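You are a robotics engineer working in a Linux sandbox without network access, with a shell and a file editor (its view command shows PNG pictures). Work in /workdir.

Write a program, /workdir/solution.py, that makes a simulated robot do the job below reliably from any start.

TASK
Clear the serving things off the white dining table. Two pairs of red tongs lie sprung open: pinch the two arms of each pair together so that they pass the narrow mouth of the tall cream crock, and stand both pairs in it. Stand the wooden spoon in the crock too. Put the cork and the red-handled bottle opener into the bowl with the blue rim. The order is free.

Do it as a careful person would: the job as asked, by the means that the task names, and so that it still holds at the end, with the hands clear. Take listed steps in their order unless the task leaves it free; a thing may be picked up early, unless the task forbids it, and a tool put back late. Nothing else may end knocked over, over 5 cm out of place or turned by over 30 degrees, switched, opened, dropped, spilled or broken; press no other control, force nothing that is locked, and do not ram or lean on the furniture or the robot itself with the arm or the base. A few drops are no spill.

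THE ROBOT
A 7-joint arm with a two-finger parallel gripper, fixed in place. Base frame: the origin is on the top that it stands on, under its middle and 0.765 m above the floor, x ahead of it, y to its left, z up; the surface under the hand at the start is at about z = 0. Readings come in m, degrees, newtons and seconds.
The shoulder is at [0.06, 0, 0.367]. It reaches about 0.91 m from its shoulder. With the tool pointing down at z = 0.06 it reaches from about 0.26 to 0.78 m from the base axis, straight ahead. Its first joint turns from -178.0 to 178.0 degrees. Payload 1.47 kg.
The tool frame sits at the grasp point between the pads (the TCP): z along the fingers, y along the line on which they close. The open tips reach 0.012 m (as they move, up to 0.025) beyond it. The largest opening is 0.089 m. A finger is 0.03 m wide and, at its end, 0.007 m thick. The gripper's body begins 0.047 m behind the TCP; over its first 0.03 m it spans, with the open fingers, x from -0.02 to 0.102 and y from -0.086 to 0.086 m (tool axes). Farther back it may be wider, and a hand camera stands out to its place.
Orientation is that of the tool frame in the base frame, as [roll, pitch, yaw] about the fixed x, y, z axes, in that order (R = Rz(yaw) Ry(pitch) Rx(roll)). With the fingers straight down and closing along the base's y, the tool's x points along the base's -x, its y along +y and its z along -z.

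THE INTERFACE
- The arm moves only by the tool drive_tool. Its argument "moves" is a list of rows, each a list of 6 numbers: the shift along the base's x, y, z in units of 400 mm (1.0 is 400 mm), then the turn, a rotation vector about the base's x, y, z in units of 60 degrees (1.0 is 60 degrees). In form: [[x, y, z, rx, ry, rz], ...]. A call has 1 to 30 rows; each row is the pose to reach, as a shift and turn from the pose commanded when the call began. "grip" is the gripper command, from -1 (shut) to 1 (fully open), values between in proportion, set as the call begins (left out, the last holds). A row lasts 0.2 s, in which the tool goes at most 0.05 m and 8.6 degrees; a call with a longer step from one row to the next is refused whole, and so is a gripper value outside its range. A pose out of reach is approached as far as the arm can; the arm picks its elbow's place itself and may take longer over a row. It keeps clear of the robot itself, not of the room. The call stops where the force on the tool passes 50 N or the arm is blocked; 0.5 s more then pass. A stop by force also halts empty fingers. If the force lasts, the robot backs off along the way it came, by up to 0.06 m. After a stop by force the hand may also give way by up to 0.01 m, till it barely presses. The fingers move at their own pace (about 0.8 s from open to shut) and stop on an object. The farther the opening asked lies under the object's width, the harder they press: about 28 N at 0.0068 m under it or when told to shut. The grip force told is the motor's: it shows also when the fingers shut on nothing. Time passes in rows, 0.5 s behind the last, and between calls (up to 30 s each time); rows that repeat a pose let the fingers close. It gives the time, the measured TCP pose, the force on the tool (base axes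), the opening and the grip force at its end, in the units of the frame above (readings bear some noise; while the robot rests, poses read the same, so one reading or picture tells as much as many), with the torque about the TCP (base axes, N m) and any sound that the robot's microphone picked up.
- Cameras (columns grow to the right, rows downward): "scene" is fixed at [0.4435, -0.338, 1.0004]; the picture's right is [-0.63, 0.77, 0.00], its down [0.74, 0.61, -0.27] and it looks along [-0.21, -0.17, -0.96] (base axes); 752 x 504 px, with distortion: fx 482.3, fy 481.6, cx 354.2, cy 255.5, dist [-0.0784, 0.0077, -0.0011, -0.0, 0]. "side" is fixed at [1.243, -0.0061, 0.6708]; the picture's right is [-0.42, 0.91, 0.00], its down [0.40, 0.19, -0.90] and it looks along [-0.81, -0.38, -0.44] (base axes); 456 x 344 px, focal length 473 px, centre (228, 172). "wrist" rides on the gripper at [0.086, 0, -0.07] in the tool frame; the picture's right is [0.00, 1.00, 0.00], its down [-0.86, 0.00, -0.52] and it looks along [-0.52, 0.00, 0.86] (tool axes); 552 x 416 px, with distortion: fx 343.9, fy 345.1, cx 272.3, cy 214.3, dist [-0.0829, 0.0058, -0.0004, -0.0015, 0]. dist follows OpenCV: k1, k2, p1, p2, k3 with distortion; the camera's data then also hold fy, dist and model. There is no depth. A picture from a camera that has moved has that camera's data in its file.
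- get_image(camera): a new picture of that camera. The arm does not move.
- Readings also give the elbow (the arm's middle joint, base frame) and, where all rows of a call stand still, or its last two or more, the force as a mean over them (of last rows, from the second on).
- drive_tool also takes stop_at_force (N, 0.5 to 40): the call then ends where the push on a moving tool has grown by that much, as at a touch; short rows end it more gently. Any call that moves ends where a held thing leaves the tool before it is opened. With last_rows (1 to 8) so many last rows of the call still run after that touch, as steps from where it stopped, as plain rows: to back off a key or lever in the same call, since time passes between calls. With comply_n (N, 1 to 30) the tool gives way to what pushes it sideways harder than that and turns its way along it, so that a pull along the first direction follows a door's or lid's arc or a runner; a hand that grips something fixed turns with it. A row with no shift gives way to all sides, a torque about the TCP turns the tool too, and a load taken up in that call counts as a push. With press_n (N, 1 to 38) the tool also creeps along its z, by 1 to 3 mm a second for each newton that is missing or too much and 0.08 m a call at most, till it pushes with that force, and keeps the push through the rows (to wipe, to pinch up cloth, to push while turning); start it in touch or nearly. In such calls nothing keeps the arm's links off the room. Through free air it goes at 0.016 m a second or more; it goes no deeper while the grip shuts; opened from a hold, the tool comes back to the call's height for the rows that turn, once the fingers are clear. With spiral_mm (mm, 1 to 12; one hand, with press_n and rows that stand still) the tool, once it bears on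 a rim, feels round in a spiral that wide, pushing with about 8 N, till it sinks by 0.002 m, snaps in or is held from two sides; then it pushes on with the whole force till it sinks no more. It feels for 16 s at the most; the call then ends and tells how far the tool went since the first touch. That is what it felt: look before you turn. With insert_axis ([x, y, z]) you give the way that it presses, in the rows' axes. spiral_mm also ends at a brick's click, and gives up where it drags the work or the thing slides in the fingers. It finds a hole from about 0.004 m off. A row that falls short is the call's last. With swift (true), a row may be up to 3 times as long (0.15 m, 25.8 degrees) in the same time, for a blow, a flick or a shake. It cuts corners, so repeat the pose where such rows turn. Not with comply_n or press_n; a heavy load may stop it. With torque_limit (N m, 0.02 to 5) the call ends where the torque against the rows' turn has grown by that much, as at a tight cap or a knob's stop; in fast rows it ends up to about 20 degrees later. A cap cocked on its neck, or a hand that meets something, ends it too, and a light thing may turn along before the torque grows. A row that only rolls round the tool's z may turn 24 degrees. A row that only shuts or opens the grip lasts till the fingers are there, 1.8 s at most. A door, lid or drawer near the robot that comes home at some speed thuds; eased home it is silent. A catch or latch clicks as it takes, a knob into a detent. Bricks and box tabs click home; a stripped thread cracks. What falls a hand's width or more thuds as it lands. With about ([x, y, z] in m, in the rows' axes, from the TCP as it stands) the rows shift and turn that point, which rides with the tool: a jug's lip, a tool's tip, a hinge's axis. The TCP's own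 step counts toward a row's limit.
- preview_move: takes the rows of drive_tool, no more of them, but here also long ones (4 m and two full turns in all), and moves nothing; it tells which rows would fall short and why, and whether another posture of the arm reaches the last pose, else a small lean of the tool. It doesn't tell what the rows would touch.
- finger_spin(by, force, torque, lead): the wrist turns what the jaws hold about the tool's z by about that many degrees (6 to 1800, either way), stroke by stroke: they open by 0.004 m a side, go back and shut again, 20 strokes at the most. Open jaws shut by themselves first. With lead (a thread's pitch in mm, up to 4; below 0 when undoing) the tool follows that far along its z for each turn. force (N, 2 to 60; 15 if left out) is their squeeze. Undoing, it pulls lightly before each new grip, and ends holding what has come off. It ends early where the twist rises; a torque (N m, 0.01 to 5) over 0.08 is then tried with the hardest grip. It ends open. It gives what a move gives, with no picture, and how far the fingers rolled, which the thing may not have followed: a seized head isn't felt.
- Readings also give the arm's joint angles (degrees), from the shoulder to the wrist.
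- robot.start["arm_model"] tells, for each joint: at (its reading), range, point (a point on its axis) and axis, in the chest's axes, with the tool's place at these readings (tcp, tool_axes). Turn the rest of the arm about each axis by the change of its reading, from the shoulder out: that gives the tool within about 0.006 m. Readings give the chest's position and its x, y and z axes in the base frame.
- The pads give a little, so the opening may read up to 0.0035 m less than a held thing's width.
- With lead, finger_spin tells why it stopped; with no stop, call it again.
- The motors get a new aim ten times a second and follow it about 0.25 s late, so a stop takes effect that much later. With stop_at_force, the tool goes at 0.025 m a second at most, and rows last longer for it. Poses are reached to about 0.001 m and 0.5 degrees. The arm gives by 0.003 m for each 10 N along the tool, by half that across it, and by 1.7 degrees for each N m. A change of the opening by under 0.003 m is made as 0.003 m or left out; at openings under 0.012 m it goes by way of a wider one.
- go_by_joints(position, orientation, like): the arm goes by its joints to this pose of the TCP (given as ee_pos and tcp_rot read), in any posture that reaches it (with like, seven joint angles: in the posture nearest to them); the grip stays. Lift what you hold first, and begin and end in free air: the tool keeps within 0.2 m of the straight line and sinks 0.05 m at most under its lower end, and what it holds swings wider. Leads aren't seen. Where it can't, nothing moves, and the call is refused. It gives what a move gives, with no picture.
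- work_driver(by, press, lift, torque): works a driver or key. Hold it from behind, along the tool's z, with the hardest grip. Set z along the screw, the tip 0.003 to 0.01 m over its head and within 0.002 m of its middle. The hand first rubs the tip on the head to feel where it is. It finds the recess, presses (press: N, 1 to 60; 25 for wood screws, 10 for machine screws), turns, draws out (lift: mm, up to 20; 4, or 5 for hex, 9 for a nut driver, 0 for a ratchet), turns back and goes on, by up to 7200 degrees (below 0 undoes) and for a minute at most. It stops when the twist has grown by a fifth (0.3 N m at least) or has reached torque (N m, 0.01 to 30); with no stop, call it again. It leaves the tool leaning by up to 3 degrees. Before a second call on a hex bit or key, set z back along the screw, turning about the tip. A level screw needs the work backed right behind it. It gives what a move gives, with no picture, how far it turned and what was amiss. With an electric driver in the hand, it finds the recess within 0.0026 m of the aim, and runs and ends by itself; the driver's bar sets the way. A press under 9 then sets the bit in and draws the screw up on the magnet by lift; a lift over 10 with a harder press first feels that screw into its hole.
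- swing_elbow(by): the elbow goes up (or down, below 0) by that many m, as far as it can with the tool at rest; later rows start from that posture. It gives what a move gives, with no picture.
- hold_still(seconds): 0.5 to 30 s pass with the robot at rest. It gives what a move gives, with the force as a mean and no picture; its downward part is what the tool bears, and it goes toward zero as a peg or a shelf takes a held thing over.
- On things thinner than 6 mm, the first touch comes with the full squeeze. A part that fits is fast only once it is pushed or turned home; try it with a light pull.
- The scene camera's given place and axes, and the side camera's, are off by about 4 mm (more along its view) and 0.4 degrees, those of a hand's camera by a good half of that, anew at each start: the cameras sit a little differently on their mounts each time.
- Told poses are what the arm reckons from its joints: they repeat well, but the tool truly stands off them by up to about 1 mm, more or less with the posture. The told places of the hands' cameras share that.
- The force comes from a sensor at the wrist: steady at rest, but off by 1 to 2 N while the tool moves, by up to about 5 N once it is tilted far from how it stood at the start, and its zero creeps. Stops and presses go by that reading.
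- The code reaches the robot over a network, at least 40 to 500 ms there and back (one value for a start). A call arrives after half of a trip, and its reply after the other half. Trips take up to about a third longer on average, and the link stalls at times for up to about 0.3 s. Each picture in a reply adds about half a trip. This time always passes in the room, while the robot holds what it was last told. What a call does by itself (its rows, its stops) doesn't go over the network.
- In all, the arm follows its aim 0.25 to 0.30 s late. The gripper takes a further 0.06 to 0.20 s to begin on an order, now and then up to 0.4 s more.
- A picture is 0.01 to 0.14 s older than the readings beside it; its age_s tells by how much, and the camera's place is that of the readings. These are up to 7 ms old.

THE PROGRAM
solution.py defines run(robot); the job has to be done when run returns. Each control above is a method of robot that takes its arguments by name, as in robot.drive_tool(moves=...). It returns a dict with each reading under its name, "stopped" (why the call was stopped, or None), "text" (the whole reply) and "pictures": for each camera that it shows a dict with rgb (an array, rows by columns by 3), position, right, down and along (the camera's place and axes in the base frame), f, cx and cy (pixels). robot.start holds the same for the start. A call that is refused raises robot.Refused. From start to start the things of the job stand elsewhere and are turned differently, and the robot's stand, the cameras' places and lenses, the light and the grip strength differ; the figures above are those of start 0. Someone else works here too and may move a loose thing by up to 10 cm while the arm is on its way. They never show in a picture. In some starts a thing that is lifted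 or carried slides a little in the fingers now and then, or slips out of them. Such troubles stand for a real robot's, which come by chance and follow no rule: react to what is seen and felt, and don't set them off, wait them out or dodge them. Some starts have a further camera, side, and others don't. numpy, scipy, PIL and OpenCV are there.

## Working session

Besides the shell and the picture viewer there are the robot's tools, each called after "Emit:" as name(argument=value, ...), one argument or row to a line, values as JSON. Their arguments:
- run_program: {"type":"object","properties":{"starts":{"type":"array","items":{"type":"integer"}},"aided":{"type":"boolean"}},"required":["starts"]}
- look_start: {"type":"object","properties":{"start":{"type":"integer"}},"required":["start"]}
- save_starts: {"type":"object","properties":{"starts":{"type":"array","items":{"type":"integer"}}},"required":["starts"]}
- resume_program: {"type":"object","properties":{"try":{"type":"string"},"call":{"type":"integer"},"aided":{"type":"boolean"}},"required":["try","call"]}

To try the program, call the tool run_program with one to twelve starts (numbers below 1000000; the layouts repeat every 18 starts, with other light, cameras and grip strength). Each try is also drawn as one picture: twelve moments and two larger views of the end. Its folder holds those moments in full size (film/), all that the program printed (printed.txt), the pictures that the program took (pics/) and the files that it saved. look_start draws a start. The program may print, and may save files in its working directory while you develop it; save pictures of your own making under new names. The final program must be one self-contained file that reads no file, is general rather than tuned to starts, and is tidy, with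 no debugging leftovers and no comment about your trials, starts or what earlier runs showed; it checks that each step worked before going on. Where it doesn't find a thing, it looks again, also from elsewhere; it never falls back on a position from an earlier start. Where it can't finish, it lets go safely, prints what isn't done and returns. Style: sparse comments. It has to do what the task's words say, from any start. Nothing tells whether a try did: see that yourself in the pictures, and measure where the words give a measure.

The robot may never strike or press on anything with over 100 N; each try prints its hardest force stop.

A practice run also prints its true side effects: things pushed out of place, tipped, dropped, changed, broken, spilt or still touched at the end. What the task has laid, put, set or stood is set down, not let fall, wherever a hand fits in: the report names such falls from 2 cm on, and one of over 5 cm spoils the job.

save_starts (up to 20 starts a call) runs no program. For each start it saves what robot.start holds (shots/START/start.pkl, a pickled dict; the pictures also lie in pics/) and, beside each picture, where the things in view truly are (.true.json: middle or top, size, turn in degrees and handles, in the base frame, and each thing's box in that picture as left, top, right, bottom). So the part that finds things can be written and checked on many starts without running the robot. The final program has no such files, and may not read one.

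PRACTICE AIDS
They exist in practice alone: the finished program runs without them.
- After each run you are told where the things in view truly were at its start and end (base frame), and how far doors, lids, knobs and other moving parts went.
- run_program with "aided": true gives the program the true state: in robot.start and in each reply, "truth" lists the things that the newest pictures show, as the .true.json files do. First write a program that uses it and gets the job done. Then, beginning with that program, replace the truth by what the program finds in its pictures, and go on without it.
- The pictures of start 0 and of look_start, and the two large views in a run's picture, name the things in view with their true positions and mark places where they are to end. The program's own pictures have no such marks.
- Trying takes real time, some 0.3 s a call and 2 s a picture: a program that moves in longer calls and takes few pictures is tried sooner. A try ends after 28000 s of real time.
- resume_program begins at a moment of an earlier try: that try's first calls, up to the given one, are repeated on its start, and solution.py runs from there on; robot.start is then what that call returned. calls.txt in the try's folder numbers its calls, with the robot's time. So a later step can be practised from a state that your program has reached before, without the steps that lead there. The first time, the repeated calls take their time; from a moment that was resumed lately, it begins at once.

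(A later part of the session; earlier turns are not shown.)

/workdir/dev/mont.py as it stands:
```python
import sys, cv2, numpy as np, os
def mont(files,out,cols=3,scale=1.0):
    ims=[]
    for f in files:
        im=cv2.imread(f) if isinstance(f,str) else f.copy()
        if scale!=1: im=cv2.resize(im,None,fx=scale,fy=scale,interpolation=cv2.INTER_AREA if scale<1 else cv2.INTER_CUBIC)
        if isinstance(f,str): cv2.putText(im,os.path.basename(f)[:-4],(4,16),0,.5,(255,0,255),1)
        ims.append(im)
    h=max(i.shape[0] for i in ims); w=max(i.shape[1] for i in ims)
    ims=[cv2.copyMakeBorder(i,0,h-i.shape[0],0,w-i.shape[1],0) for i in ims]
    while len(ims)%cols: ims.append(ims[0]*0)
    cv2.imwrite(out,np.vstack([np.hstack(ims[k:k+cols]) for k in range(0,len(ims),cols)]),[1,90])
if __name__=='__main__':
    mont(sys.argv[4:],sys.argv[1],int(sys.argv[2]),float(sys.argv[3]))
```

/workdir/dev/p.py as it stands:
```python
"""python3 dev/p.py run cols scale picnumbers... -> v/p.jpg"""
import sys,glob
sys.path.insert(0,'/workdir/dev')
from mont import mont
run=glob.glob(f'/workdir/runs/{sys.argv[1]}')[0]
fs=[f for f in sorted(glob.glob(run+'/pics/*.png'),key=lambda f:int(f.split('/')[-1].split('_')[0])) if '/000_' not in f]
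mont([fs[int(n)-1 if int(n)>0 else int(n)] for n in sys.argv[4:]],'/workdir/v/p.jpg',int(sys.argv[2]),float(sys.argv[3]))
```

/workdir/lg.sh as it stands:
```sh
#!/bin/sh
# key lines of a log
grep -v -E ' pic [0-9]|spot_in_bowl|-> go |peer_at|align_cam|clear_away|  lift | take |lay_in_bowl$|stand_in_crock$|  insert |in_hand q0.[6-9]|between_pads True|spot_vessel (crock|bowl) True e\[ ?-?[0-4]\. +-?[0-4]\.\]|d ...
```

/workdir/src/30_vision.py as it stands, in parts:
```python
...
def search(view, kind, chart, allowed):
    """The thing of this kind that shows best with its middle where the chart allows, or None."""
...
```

```bash
cd /workdir; for s in 2 6 13 15; do echo == $s; ./lg.sh 012_start$s; done
```

```text
== 2
 5.6 c4 -> spot_vessel crock True e[2. 5.] 
 14.4 c8 -> spot_vessel crock True e[5. 1.] 
 25.9 c16 -> spot_vessel crock True e[5. 1.] 
 49.3 c25 -> refind bottl@[ 0.0671 -0.6039 0.011 ] yaw133.9 el0.0 e(-0,1,-1d) 
 70.8 c36 -> set_down -0.0020 F[ 0.3 -0.1 2.8] 
 70.8 c37 find_rim bowl [ 0.0014 -0.0008] 0.66 vis0.70
 84.3 c47 -> spot_vessel crock True e[5. 0.] 
 84.3 c47 way_aside cork@[ 0.4655 -0.7201 0.022 ] yaw0.0 el90.0
 84.3 c47 -> way_aside [0.04 0.0693] cpu5
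 84.3 c47 draw_crock [0.04 0.0693]
 99.9 c53 -> spot_vessel crock True e[5. 2.] 
 120.0 c62 -> spot_vessel crock True e[6. 1.] 
 136.1 c69 -> refind cork@[ 0.4657 -0.7209 0.022 ] yaw0.0 el90.0 e(4,0,0d) 
 140.6 c72 between_pads False e(74,-38,0d)
 142.8 c74 -> refind cork@[ 0.3954 -0.6815 0.022 ] yaw0.0 el90.0 e(3,2,0d) 
 150.2 c77 -> refind cork@[ 0.3952 -0.6815 0.022 ] yaw0.0 el90.0 e(3,2,0d) 
 167.1 c87 -> set_down 0.0327 F[ 0.7 -0.3 0.7] 
 175.5 c92 -> set_down 0.0449 F[ 0.5 -0.4 0.8] 
 187.4 c98 -> set_down 0.0005 F[ 0.2 -0.6 0.7] 
 187.4 c99 find_rim bowl [0.0011 0.0011] 0.87 vis0.80
 201.1 c109 -> spot_vessel crock True [ 0.4565 -0.5037] 
 201.1 c109 put_crock_back
 201.1 c109 draw_crock [-0.0408 -0.0703]
 231.2 c123 -> spot_vessel crock True e[5. 1.] 
 241.6 c129 -> refind woode@[ 0.2075 -0.6254 0.006 ] yaw-135.4 el0.0 e(-1,1,-0d) 
 250.1 c135 -> find_grip st[0.0565 0.0006 0.0286] ax[-0.955 0.002 0.295] 
 254.8 c138 REFUSED go_by_joints it found no way there; nothing moved
 258.7 c140 in_hand q0.51
 258.7 c140 -> find_grip st[0.0266 0.0016 0.0298] ax[-0.947 0.002 0.32 ] 
 258.7 c140 -> spot_vessel crock True e[6. 2.] 
 265.1 c143 in_hand q0.48
 265.1 c143 -> find_grip st[0.0111 0.0014 0.0269] ax[-0.932 -0.001 0.361] 
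 281.2 c147 find_rim crock [ 0.0024 -0.017 ] 0.17 vis0.52
 289.3 c149 -> insert False tip [ 0.3916 -0.5149 0.2346] 
 291.9 c152 -> find_grip st[0.0213 0.0019 0.0308] ax[-0.946 0.002 0.325] 
 291.9 c152 -> spot_vessel crock True [ 0.4141 -0.5855] 
 298.3 c155 in_hand q0.48
 298.3 c155 -> find_grip st[0.0121 0.0023 0.0292] ax[-0.938 0.001 0.348] 
 314.0 c159 find_rim crock [-0.0094 -0.0009] 0.26 vis0.29
 314.0 c159 -> insert True tip [ 0.4174 -0.5932 -0.0094] 
 326.6 c166 -> spot_vessel crock True e[5. 0.] 
 335.1 c169 -> refind tongs@[ 0.3155 -0.3203 0.015 ] yaw-134.9 el0.0 e(-3,-3,0d) 
 343.7 c175 -> find_grip st[ 0.0232 -0.0002 0.016 ] ax[-0.897 -0.009 0.442] 
 348.6 c178 -> find_grip st[0.0207 0.0012 0.0168] ax[-0.891 -0.007 0.453] 
 348.6 c178 -> spot_vessel crock True e[5. 0.] 
 355.3 c181 -> find_grip st[0.0228 0.0017 0.0156] ax[-0.892 -0.006 0.451] 
 368.9 c185 find_rim crock [-0.0005 -0.0002] 0.57 vis0.66
 368.9 c185 -> insert True tip [ 0.4008 -0.5619 0.0077] 
 380.1 c190 -> spot_vessel crock True [ 0.4115 -0.5829] 
 390.4 c195 -> refind tongs@[ 0.4463 -0.3587 0.015 ] yaw-134.9 el0.0 e(-0,1,0d) 
 399.1 c201 -> find_grip st[ 0.0204 -0.0003 0.0216] ax[-0.908 -0.01 0.418] 
 404.6 c204 -> find_grip st[0.0182 0.002 0.0212] ax[-0.901 -0.005 0.434] 
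 404.6 c204 -> spot_vessel crock True e[5. 0.] 
 411.5 c207 -> find_grip st[0.0194 0.0022 0.0212] ax[-0.904 -0.01 0.427] 
 423.1 c211 find_rim crock [-0.0005 -0.0028] 0.40 vis0.57
 423.1 c211 -> insert True tip [ 0.4057 -0.56 0.0232] 
 433.9 c216 -> spot_vessel crock True e[ 5. -0.] 
 433.9 c216 END cpu 68.327792353
== 6
 5.0 c4 -> spot_vessel crock True e[-3. -5.] 
 5.0 c4 -> spot_vessel bowl True e[-4. -5.] 
 48.2 c24 -> refind bottl@[ 0.0276 -0.5685 0.011 ] yaw135.1 el0.0 e(-4,1,0d) 
 70.3 c36 -> set_down 0.0096 F[-0.1 -0.4 -0.1] 
 70.3 c37 find_rim bowl [0.0014 0.0011] 0.69 vis0.35
 80.9 c46 way_aside cork@[ 0.4406 -0.7107 0.022 ] yaw0.0 el90.0
 80.9 c46 -> way_aside [-0.06 0. ] cpu5
 80.9 c46 draw_crock [-0.06 0. ]
 132.5 c69 -> refind cork@[ 0.4428 -0.7099 0.022 ] yaw0.0 el90.0 e(-2,1,0d) 
 155.7 c81 -> set_down -0.0008 F[ 0. -1.1 0.6] 
 155.7 c82 find_rim bowl [0.0004 0.0009] 0.90 vis0.73
 168.2 c91 put_crock_back
 168.2 c91 draw_crock [0.0613 0.001 ]
 206.9 c106 -> refind woode@[ 0.1725 -0.5944 0.006 ] yaw-134.9 el0.0 e(-1,-3,0d) 
 215.3 c111 !! lift Trouble it slipped out of the fingers
 215.3 c111 recover
 215.3 c111 withdraw
 228.5 c116 -> refind woode@[ 0.1776 -0.5893 0.006 ] yaw-134.4 el0.0 e(-1,-3,-0d) 
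 237.0 c122 -> find_grip st[ 0.0366 -0.0009 0.0244] ax[-0.897 0.006 0.442] 
 243.2 c126 -> find_grip st[ 0.0375 -0.0005 0.0241] ax[-0.895 0.003 0.446] 
 249.7 c129 -> find_grip st[0.0376 0.0003 0.023 ] ax[-0.893 0.002 0.45 ] 
 264.2 c133 find_rim crock [ 0.0014 -0.0019] 0.49 vis0.48
 264.2 c133 -> insert True tip [ 0.3511 -0.6432 0.0021] 
 285.5 c142 -> refind tongs@[ 0.2798 -0.2886 0.015 ] yaw-135.0 el0.0 e(-4,-6,0d) 
 294.2 c148 -> find_grip st[ 0.025 -0.0023 0.0143] ax[-0.898 -0.003 0.44 ] 
 299.0 c151 -> find_grip st[ 0.0259 -0.0017 0.0142] ax[-0.89 -0.003 0.456] 
 305.8 c154 -> find_grip st[ 0.0263 -0.0017 0.0144] ax[-0.893 -0.004 0.45 ] 
 319.0 c158 find_rim crock [-0.0005 -0.0007] 0.50 vis0.69
 319.0 c158 -> insert True tip [ 0.3426 -0.6079 0.0104] 
 332.2 c163 -> spot_vessel crock True [ 0.3508 -0.634 ] 
 341.9 c166 -> refind tongs@[ 0.4499 -0.5124 0.015 ] yaw135.1 el0.0 e(-5,2,0d) 
 351.8 c172 -> find_grip st[ 0.1198 -0.0029 0.0146] ax[-0.959 0.005 -0.282] 
 351.8 c172 lay_on_table
 366.1 c177 -> set_down -0.0026 F[-0.4 0.1 0.8] 
 376.1 c184 -> spot_vessel crock True [ 0.3507 -0.634 ] 
 385.2 c188 -> refind tongs@[ 0.2951 -0.3693 0.015 ] yaw-45.6 el0.0 e(5,-4,0d) 
 394.4 c194 -> find_grip st[ 0.0277 -0.0007 0.0138] ax[-0.955 -0.014 0.297] 
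 394.4 c195 REFUSED go_by_joints it found no way there; nothing moved
 399.3 c197 REFUSED go_by_joints it found no way there; nothing moved
 404.0 c199 -> find_grip st[ 0.0284 -0.0018 0.0134] ax[-0.936 -0.002 0.353] 
 410.7 c202 -> find_grip st[ 0.0291 -0.0016 0.0132] ax[-0.928 -0.01 0.372] 
 417.5 c205 -> insert False tip [ 0.3373 -0.5481 0.2349] 
 425.9 c211 -> find_grip st[ 0.028 -0.0023 0.0137] ax[-0.936 -0.01 0.351] 
 425.9 c211 -> spot_vessel crock True e[-5. 5.] 
 433.4 c214 -> find_grip st[ 0.0299 -0.0016 0.0128] ax[-0.935 -0.015 0.355] 
 445.2 c218 find_rim crock [-0.0055 -0.0048] 0.31 vis0.58
 445.2 c218 -> insert True tip [ 0.3436 -0.6076 0.024 ] 
 456.3 c223 -> spot_vessel crock True [ 0.3526 -0.6342] 
 456.3 c223 END cpu 73.132294562
== 13
 6.1 c4 -> spot_vessel crock True e[7. 0.] 
 6.1 c4 -> spot_vessel bowl True e[5. 1.] 
 54.4 c23 -> refind bottl@[ 0.0311 -0.57 0.011 ] yaw135.0 el0.0 e(-0,-0,-0d) 
 79.8 c33 -> set_down -0.0025 F[-0.4 0. 1. ] 
 79.8 c34 find_rim bowl [-0.0009 -0.0013] 0.93 vis0.69
 110.0 c46 -> refind cork@[ 0.3963 -0.5409 0.022 ] yaw0.0 el90.0 e(-3,1,0d) 
 138.9 c59 -> set_down 0.0019 F[-0.4 0.2 0.7] 
 138.9 c60 find_rim bowl [0.0016 0.0028] 0.92 vis0.62
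 165.8 c74 -> refind woode@[ 0.1725 -0.5923 0.006 ] yaw-135.0 el0.0 e(-1,-1,0d) 
 177.2 c80 -> find_grip st[ 0.0462 -0.0007 0.0258] ax[-0.884 0.001 0.467] 
 180.9 c82 REFUSED go_by_joints it found no way there; nothing moved
 185.3 c84 -> find_grip st[ 0.046 -0.001 0.0256] ax[-0.878 -0.001 0.479] 
 192.6 c87 in_hand q0.57
 192.6 c87 -> find_grip st[ 0.0429 -0.0008 0.0247] ax[-0.879 0.002 0.476] 
 208.9 c91 find_rim crock [0.0007 0. ] 0.68 vis0.55
 208.9 c91 -> insert True tip [ 0.4374 -0.6564 -0.002 ] 
 233.5 c101 -> refind tongs@[ 0.2798 -0.287 0.015 ] yaw-135.0 el0.0 e(-4,-4,0d) 
 243.9 c107 -> find_grip st[ 0.0253 -0.0019 0.0139] ax[-0.895 -0.008 0.447] 
 249.3 c110 -> find_grip st[ 0.0224 -0.0028 0.0153] ax[-0.853 -0.003 0.523] 
 257.1 c113 -> find_grip st[ 0.0231 -0.002 0.0153] ax[-0.856 -0.003 0.516] 
 271.9 c117 find_rim crock [-0.0005 0. ] 0.65 vis0.67
 271.9 c117 -> insert True tip [ 0.4249 -0.6249 0.0077] 
 285.7 c124 -> spot_vessel crock True [ 0.4349 -0.6505] 
 294.6 c127 -> refind tongs@[ 0.4106 -0.3262 0.015 ] yaw-134.9 el0.0 e(0,-2,0d) 
 305.8 c133 -> find_grip st[ 0.0221 -0.0014 0.0197] ax[-0.911 -0.005 0.412] 
 312.2 c135 -> find_grip st[ 0.0229 -0.0018 0.0203] ax[-0.911 -0.001 0.412] 
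 319.7 c138 -> find_grip st[ 0.0226 -0.0017 0.0202] ax[-0.913 -0.006 0.408] 
 332.8 c142 find_rim crock [ 0.0072 -0.0103] 0.30 vis0.65
 332.8 c142 -> insert True tip [ 0.4311 -0.6259 0.0246] 
 348.3 c151 END cpu 48.706042912
== 15
 44.9 c22 -> refind bottl@[-0.0025 -0.5307 0.011 ] yaw135.6 el0.0 e(1,3,1d) 
 68.2 c34 -> set_down -0.0023 F[-1. -0.4 0.9] 
 68.2 c35 find_rim bowl [-0.0213 0.0043] 0.13 vis0.63
 93.9 c47 -> refind cork@[ 0.4915 -0.5693 0.022 ] yaw0.0 elnan e(3,2,0d) 
 112.3 c58 -> set_down 0.0326 F[-0.6 -0.1 0.7] 
 121.1 c63 -> set_down 0.0340 F[-0.5 -0.1 0.1] 
 129.6 c68 -> set_down 0.0340 F[-0.6 -0.1 0.2] 
 138.2 c73 -> set_down 0.0341 F[-0.4 -0.3 0. ] 
 142.8 c76 -> spot_vessel bowl True e[5. 0.] 
 147.3 c78 -> set_down 0.0320 F[-0.3 -0.1 0.4] 
 149.1 c79 !! lay_in_bowl Trouble it could not be lowered into the bowl
 149.1 c79 recover
 149.1 c79 withdraw
 149.1 c79 lay_on_table
 172.9 c92 -> set_down -0.0022 F[-0.6 -0.1 0.3] 
 194.2 c103 -> refind cork@[-0.3767 -0.4094 0.022 ] yaw0.0 el90.0 e(0,8,0d) 
 201.7 c106 -> refind cork@[-0.3745 -0.4137 0.022 ] yaw0.0 el90.0 e(3,3,0d) 
 221.5 c119 -> spot_vessel bowl True e[ 5. -0.] 
 226.0 c121 -> set_down 0.0317 F[-0.4 0. 0.1] 
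 230.7 c124 -> spot_vessel bowl True e[5. 1.] 
 235.2 c126 -> set_down 0.0338 F[-0.8 0. 0. ] 
 246.2 c132 -> set_down 0.0070 F[-0.5 -0.1 0.4] 
 246.2 c133 find_rim bowl [0.0027 0.001 ] 0.77 vis0.62
 264.4 c144 -> refind woode@[ 0.1365 -0.5528 0.006 ] yaw-134.8 el0.0 e(-1,2,0d) 
 272.5 c150 -> find_grip st[0.0459 0.0037 0.0258] ax[-0.884 0.005 0.468] 
 278.4 c152 -> find_grip st[0.0431 0.004 0.0239] ax[-0.886 0.002 0.464] 
 278.4 c152 -> spot_vessel crock True e[5. 3.] 
 284.6 c155 -> find_grip st[0.0422 0.0041 0.0242] ax[-0.891 0.003 0.453] 
 299.1 c159 find_rim crock [ 0. -0.0024] 0.57 vis0.55
 299.1 c159 -> insert True tip [ 0.3446 -0.5415 0.0002] 
 319.7 c169 -> refind tongs@[ 0.375 -0.2861 0.015 ] yaw-134.7 el0.0 e(-0,3,0d) 
 328.2 c175 -> find_grip st[0.0209 0.0026 0.0207] ax[-0.91 -0.006 0.415] 
 333.4 c178 -> find_grip st[0.0182 0.0041 0.0187] ax[-0.909 0.002 0.416] 
 333.4 c178 -> spot_vessel crock True e[5. 3.] 
 340.1 c181 -> find_grip st[0.0191 0.0042 0.0182] ax[-0.911 -0.007 0.411] 
 353.1 c185 find_rim crock [-0.0005 -0.0014] 0.52 vis0.64
 353.1 c185 -> insert True tip [ 0.3421 -0.5051 0.0095] 
 373.3 c196 -> refind tongs@[ 0.2037 -0.3283 0.015 ] yaw47.1 el0.0 e(5,2,0d) 
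 382.2 c202 -> find_grip st[0.1163 0.003 0.0124] ax[-1. 0.001 -0.019] 
 382.2 c202 lay_on_table
 395.0 c206 -> set_down -0.0037 F[-0.1 0.7 -0.5] 
 411.4 c216 -> refind tongs@[ 0.3019 -0.329 0.015 ] yaw-32.5 el0.0 e(2,-3,1d) 
 419.9 c222 -> find_grip st[0.0264 0.0027 0.0152] ax[-0.951 -0.019 0.309] 
 419.9 c223 REFUSED go_by_joints it found no way there; nothing moved
 424.6 c225 REFUSED go_by_joints it found no way there; nothing moved
 428.4 c227 -> find_grip st[0.0257 0.0034 0.0127] ax[-0.953 -0.007 0.302] 
 428.4 c227 -> spot_vessel crock True e[7. 1.] 
 435.1 c230 -> find_grip st[0.027 0.0041 0.012 ] ax[-0.948 -0.021 0.317] 
 441.5 c233 -> insert False tip [ 0.3492 -0.4496 0.2348] 
 445.0 c236 -> find_grip st[0.0262 0.0038 0.0123] ax[-0.954 -0.005 0.301] 
 445.0 c236 -> spot_vessel crock True e[5. 5.] 
 451.7 c239 -> find_grip st[0.0267 0.0039 0.0118] ax[-0.952 -0.011 0.306] 
 458.0 c242 -> insert False tip [ 0.3456 -0.4456 0.2351] 
 459.9 c244 -> find_grip st[0.0256 0.0039 0.0127] ax[-0.961 -0.007 0.276] 
 459.9 c244 -> spot_vessel crock True e[5. 4.] 
 466.1 c247 -> find_grip st[0.0271 0.004 0.0122] ax[-0.958 -0.015 0.287] 
 472.6 c250 -> insert False tip [ 0.348 -0.4471 0.2336] 
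 474.3 c252 -> find_grip st[0.0268 0.0039 0.0124] ax[-0.962 -0.01 0.272] 
 474.3 c252 -> spot_vessel crock True e[5. 4.] 
 481.1 c255 -> find_grip st[0.0271 0.0041 0.0126] ax[-0.963 -0.015 0.27 ] 
 487.3 c258 -> insert False tip [ 0.3436 -0.4462 0.2338] 
 489.2 c260 -> find_grip st[0.027 0.0036 0.0127] ax[-0.963 -0.013 0.269] 
 489.2 c260 -> spot_vessel crock True e[6. 4.] 
 495.6 c263 -> find_grip st[0.0268 0.004 0.0132] ax[-0.959 -0.017 0.283] 
 501.9 c266 -> insert False tip [ 0.3485 -0.4482 0.2338] 
 503.8 c268 -> find_grip st[0.0273 0.0033 0.0133] ax[-0.964 -0.012 0.267] 
 503.8 c268 -> spot_vessel crock True e[6. 4.] 
 510.0 c271 -> find_grip st[0.0281 0.004 0.0126] ax[-0.961 -0.014 0.275] 
 516.3 c274 -> insert False tip [ 0.351 -0.4471 0.2349] 
 516.3 c274 !! stand_in_crock Trouble it could not be lowered into the crock
 516.3 c274 recover
 516.3 c274 withdraw
 520.9 c275 lay_on_table
 536.9 c281 -> set_down 0.0014 F[-0.7 -0.5 -1.8] 
 545.2 c287 -> spot_vessel crock True [ 0.3413 -0.5335] 
 555.3 c293 -> refind tongs@[ 0.3923 -0.3972 0.015 ] yaw-56.2 el0.0 e(0,-2,1d) 
 563.6 c299 -> find_grip st[0.0222 0.0022 0.0158] ax[-0.894 -0.012 0.447] 
 570.7 c304 -> find_grip st[0.0191 0.0033 0.0138] ax[-0.88 -0.003 0.475] 
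 577.5 c307 -> find_grip st[0.0197 0.0033 0.0132] ax[-0.888 -0.008 0.459] 
 589.3 c311 find_rim crock [-0.0072 -0.0019] 0.38 vis0.56
 589.3 c311 -> insert True tip [ 0.3441 -0.5079 0.0222] 
 598.6 c316 -> spot_vessel crock True [ 0.3412 -0.5332] 
 598.6 c316 END cpu 93.515781259
```

```bash
cd /workdir && grep -n -E 'pic [0-9]+ wrist|stopped' runs/012_start15/log.txt | awk '$2>60 && $2<125 || $2>410 && $2<460' | sed 's/  */ /g' | cut -c1-150;  grep -E 'pic [0-9]+ wrist' runs/012_start2/log.txt | awk '$1>160 && $1<300' | tr -s ' \n' ' '
```

```text
40: 60.2 c31 pic 8 wrist
43: 68.2 c35 pic 9 wrist
46: 72.5 c38 pic 10 wrist
59: 93.9 c47 pic 12 wrist
61: 98.4 c50 pic 13 wrist
67: 107.8 c56 pic 14 wrist
69: 109.0 c58 drive_tool stopped in row 14: the force on the tool p [ 0.1359 -0.7337 0.0929] w 0.0224 F [-0.6, -0.1, 0.7]
72: 116.6 c61 pic 15 wrist
74: 117.8 c63 drive_tool stopped in row 14: the force on the tool p [ 0.137 -0.7365 0.0943] w 0.0224 F [-0.5, -0.1, 0.1]
248: 411.4 c216 pic 47 wrist
250: 415.8 c219 pic 48 wrist
254: 419.9 c222 pic 49 wrist
261: 428.4 c227 pic 50 wrist
266: 435.1 c230 pic 51 wrist
269: 435.1 c231 drive_tool stopped in row 11: the force on the tool p [ 0.3418 -0.5198 0.4372] w 0.0151 F [-0.8, -2.7, -0.8]
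272: 445.0 c236 pic 52 wrist
277: 451.7 c239 pic 53 wrist
280: 451.7 c240 drive_tool stopped in row 10: the force on the tool p [ 0.3412 -0.5169 0.4369] w 0.0151 F [-1.4, -2.5, -1.0]
283: 459.9 c244 pic 54 wrist
 162.5 c85 pic 19 wrist 171.3 c90 pic 20 wrist 179.5 c95 pic 21 wrist 187.4 c99 pic 22 wrist 191.8 c102 pic 23 wrist 211.1 c114 pic 25 wrist 241.6 c129 pic 27 wrist 246.1 c132 pic 28 wrist 250.1 c135 pic 29 wrist 258.7 c140 pic 30 wrist 265.1 c143 pic 31 wrist 281.2 c147 pic 32 wrist 291.9 c152 pic 33 wrist 298.3 c155 pic 34 wrist 
```

```bash
cd /workdir && python3 dev/p.py 012_start15 3 0.75 9 10 14 15 50 51 && cp v/p.jpg v/a.jpg && python3 dev/p.py 012_start2 3 0.75 19 22 28 29 30 31 && python3 -c "
import cv2,numpy as np
cv2.imwrite('v/p.jpg',np.vstack([cv2.imread('v/a.jpg'),cv2.imread('v/p.jpg')]))"
```

```text
(no output)
```

View /workdir/v/p.jpg

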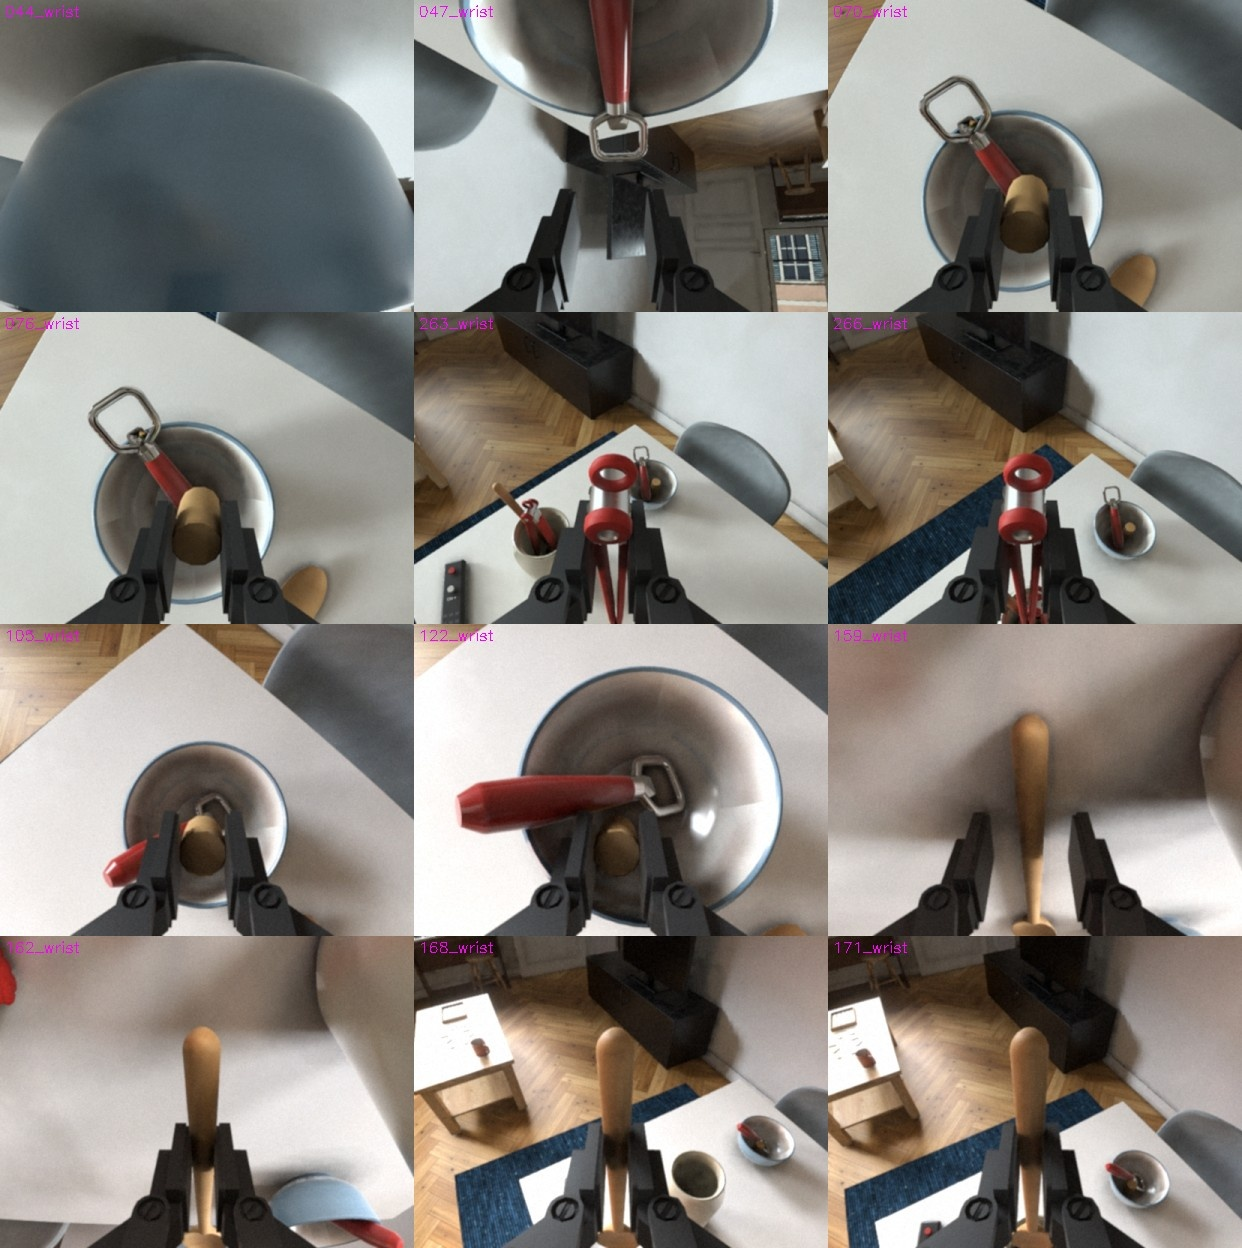

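```bash
cd /workdir && grep -h -B2 -A4 REFUSED runs/012_start{2,6,13}/log.txt | grep -E 'REFUSED|-> go' | sed 's/  */ /g' | cut -c1-150; echo; grep -h -- '-> go' runs/012*/log.txt | python3 -c "
import sys,re,numpy as np
o=np.array([[float(x) for x in re.search(r'off\[(.*)\]',l).group(1).split()] for l in sys.stdin]); print(len(o),np.sort(np.abs(o).max(1))[::-1][:20])"; grep -h -B12 -m1 REFUSED runs/012_start13/log.txt | grep -- '-> go' | cut -c1-120;  grep -h -B12 -m1 REFUSED runs/012_start6/log.txt | grep -- '-> go' | cut -c1-120
```

```text
 254.8 c138 REFUSED go_by_joints it found no way there; nothing moved
 258.7 c139 -> go [-22. 14. 2. 111. 81. -52. -57.] off[ 5. 0. -5. -0. 1. 1. -0.] 
 394.4 c195 REFUSED go_by_joints it found no way there; nothing moved
 399.3 c197 REFUSED go_by_joints it found no way there; nothing moved
 404.0 c198 -> go [-29. 17. -2. 103. 88. -42. -68.] off[ 63. 25. -84. 19. -44. 37. 71.] 
 180.9 c82 REFUSED go_by_joints it found no way there; nothing moved
 185.3 c83 -> go [-71. -7. -5. 124. -79. -3. 77.] off[ 12. -0. -11. -0. -3. 1. 2.] 

117 [84. 73. 13. 12. 11. 10. 10.  9.  8.  8.  7.  7.  6.  5.  5.  5.  5.  5.
  5.  5.]
 164.1 c72    -> go [-59.  33.  -5. 116. -46.  31. -68.] off[ 1.  0. -1.  0.  1. -0. -1.] 
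 383.6 c186   -> go [-41.  11.  -9. 153.  91.   3.  86.] off[ 2. -0. -2.  0. -1.  1.  1.] 
```

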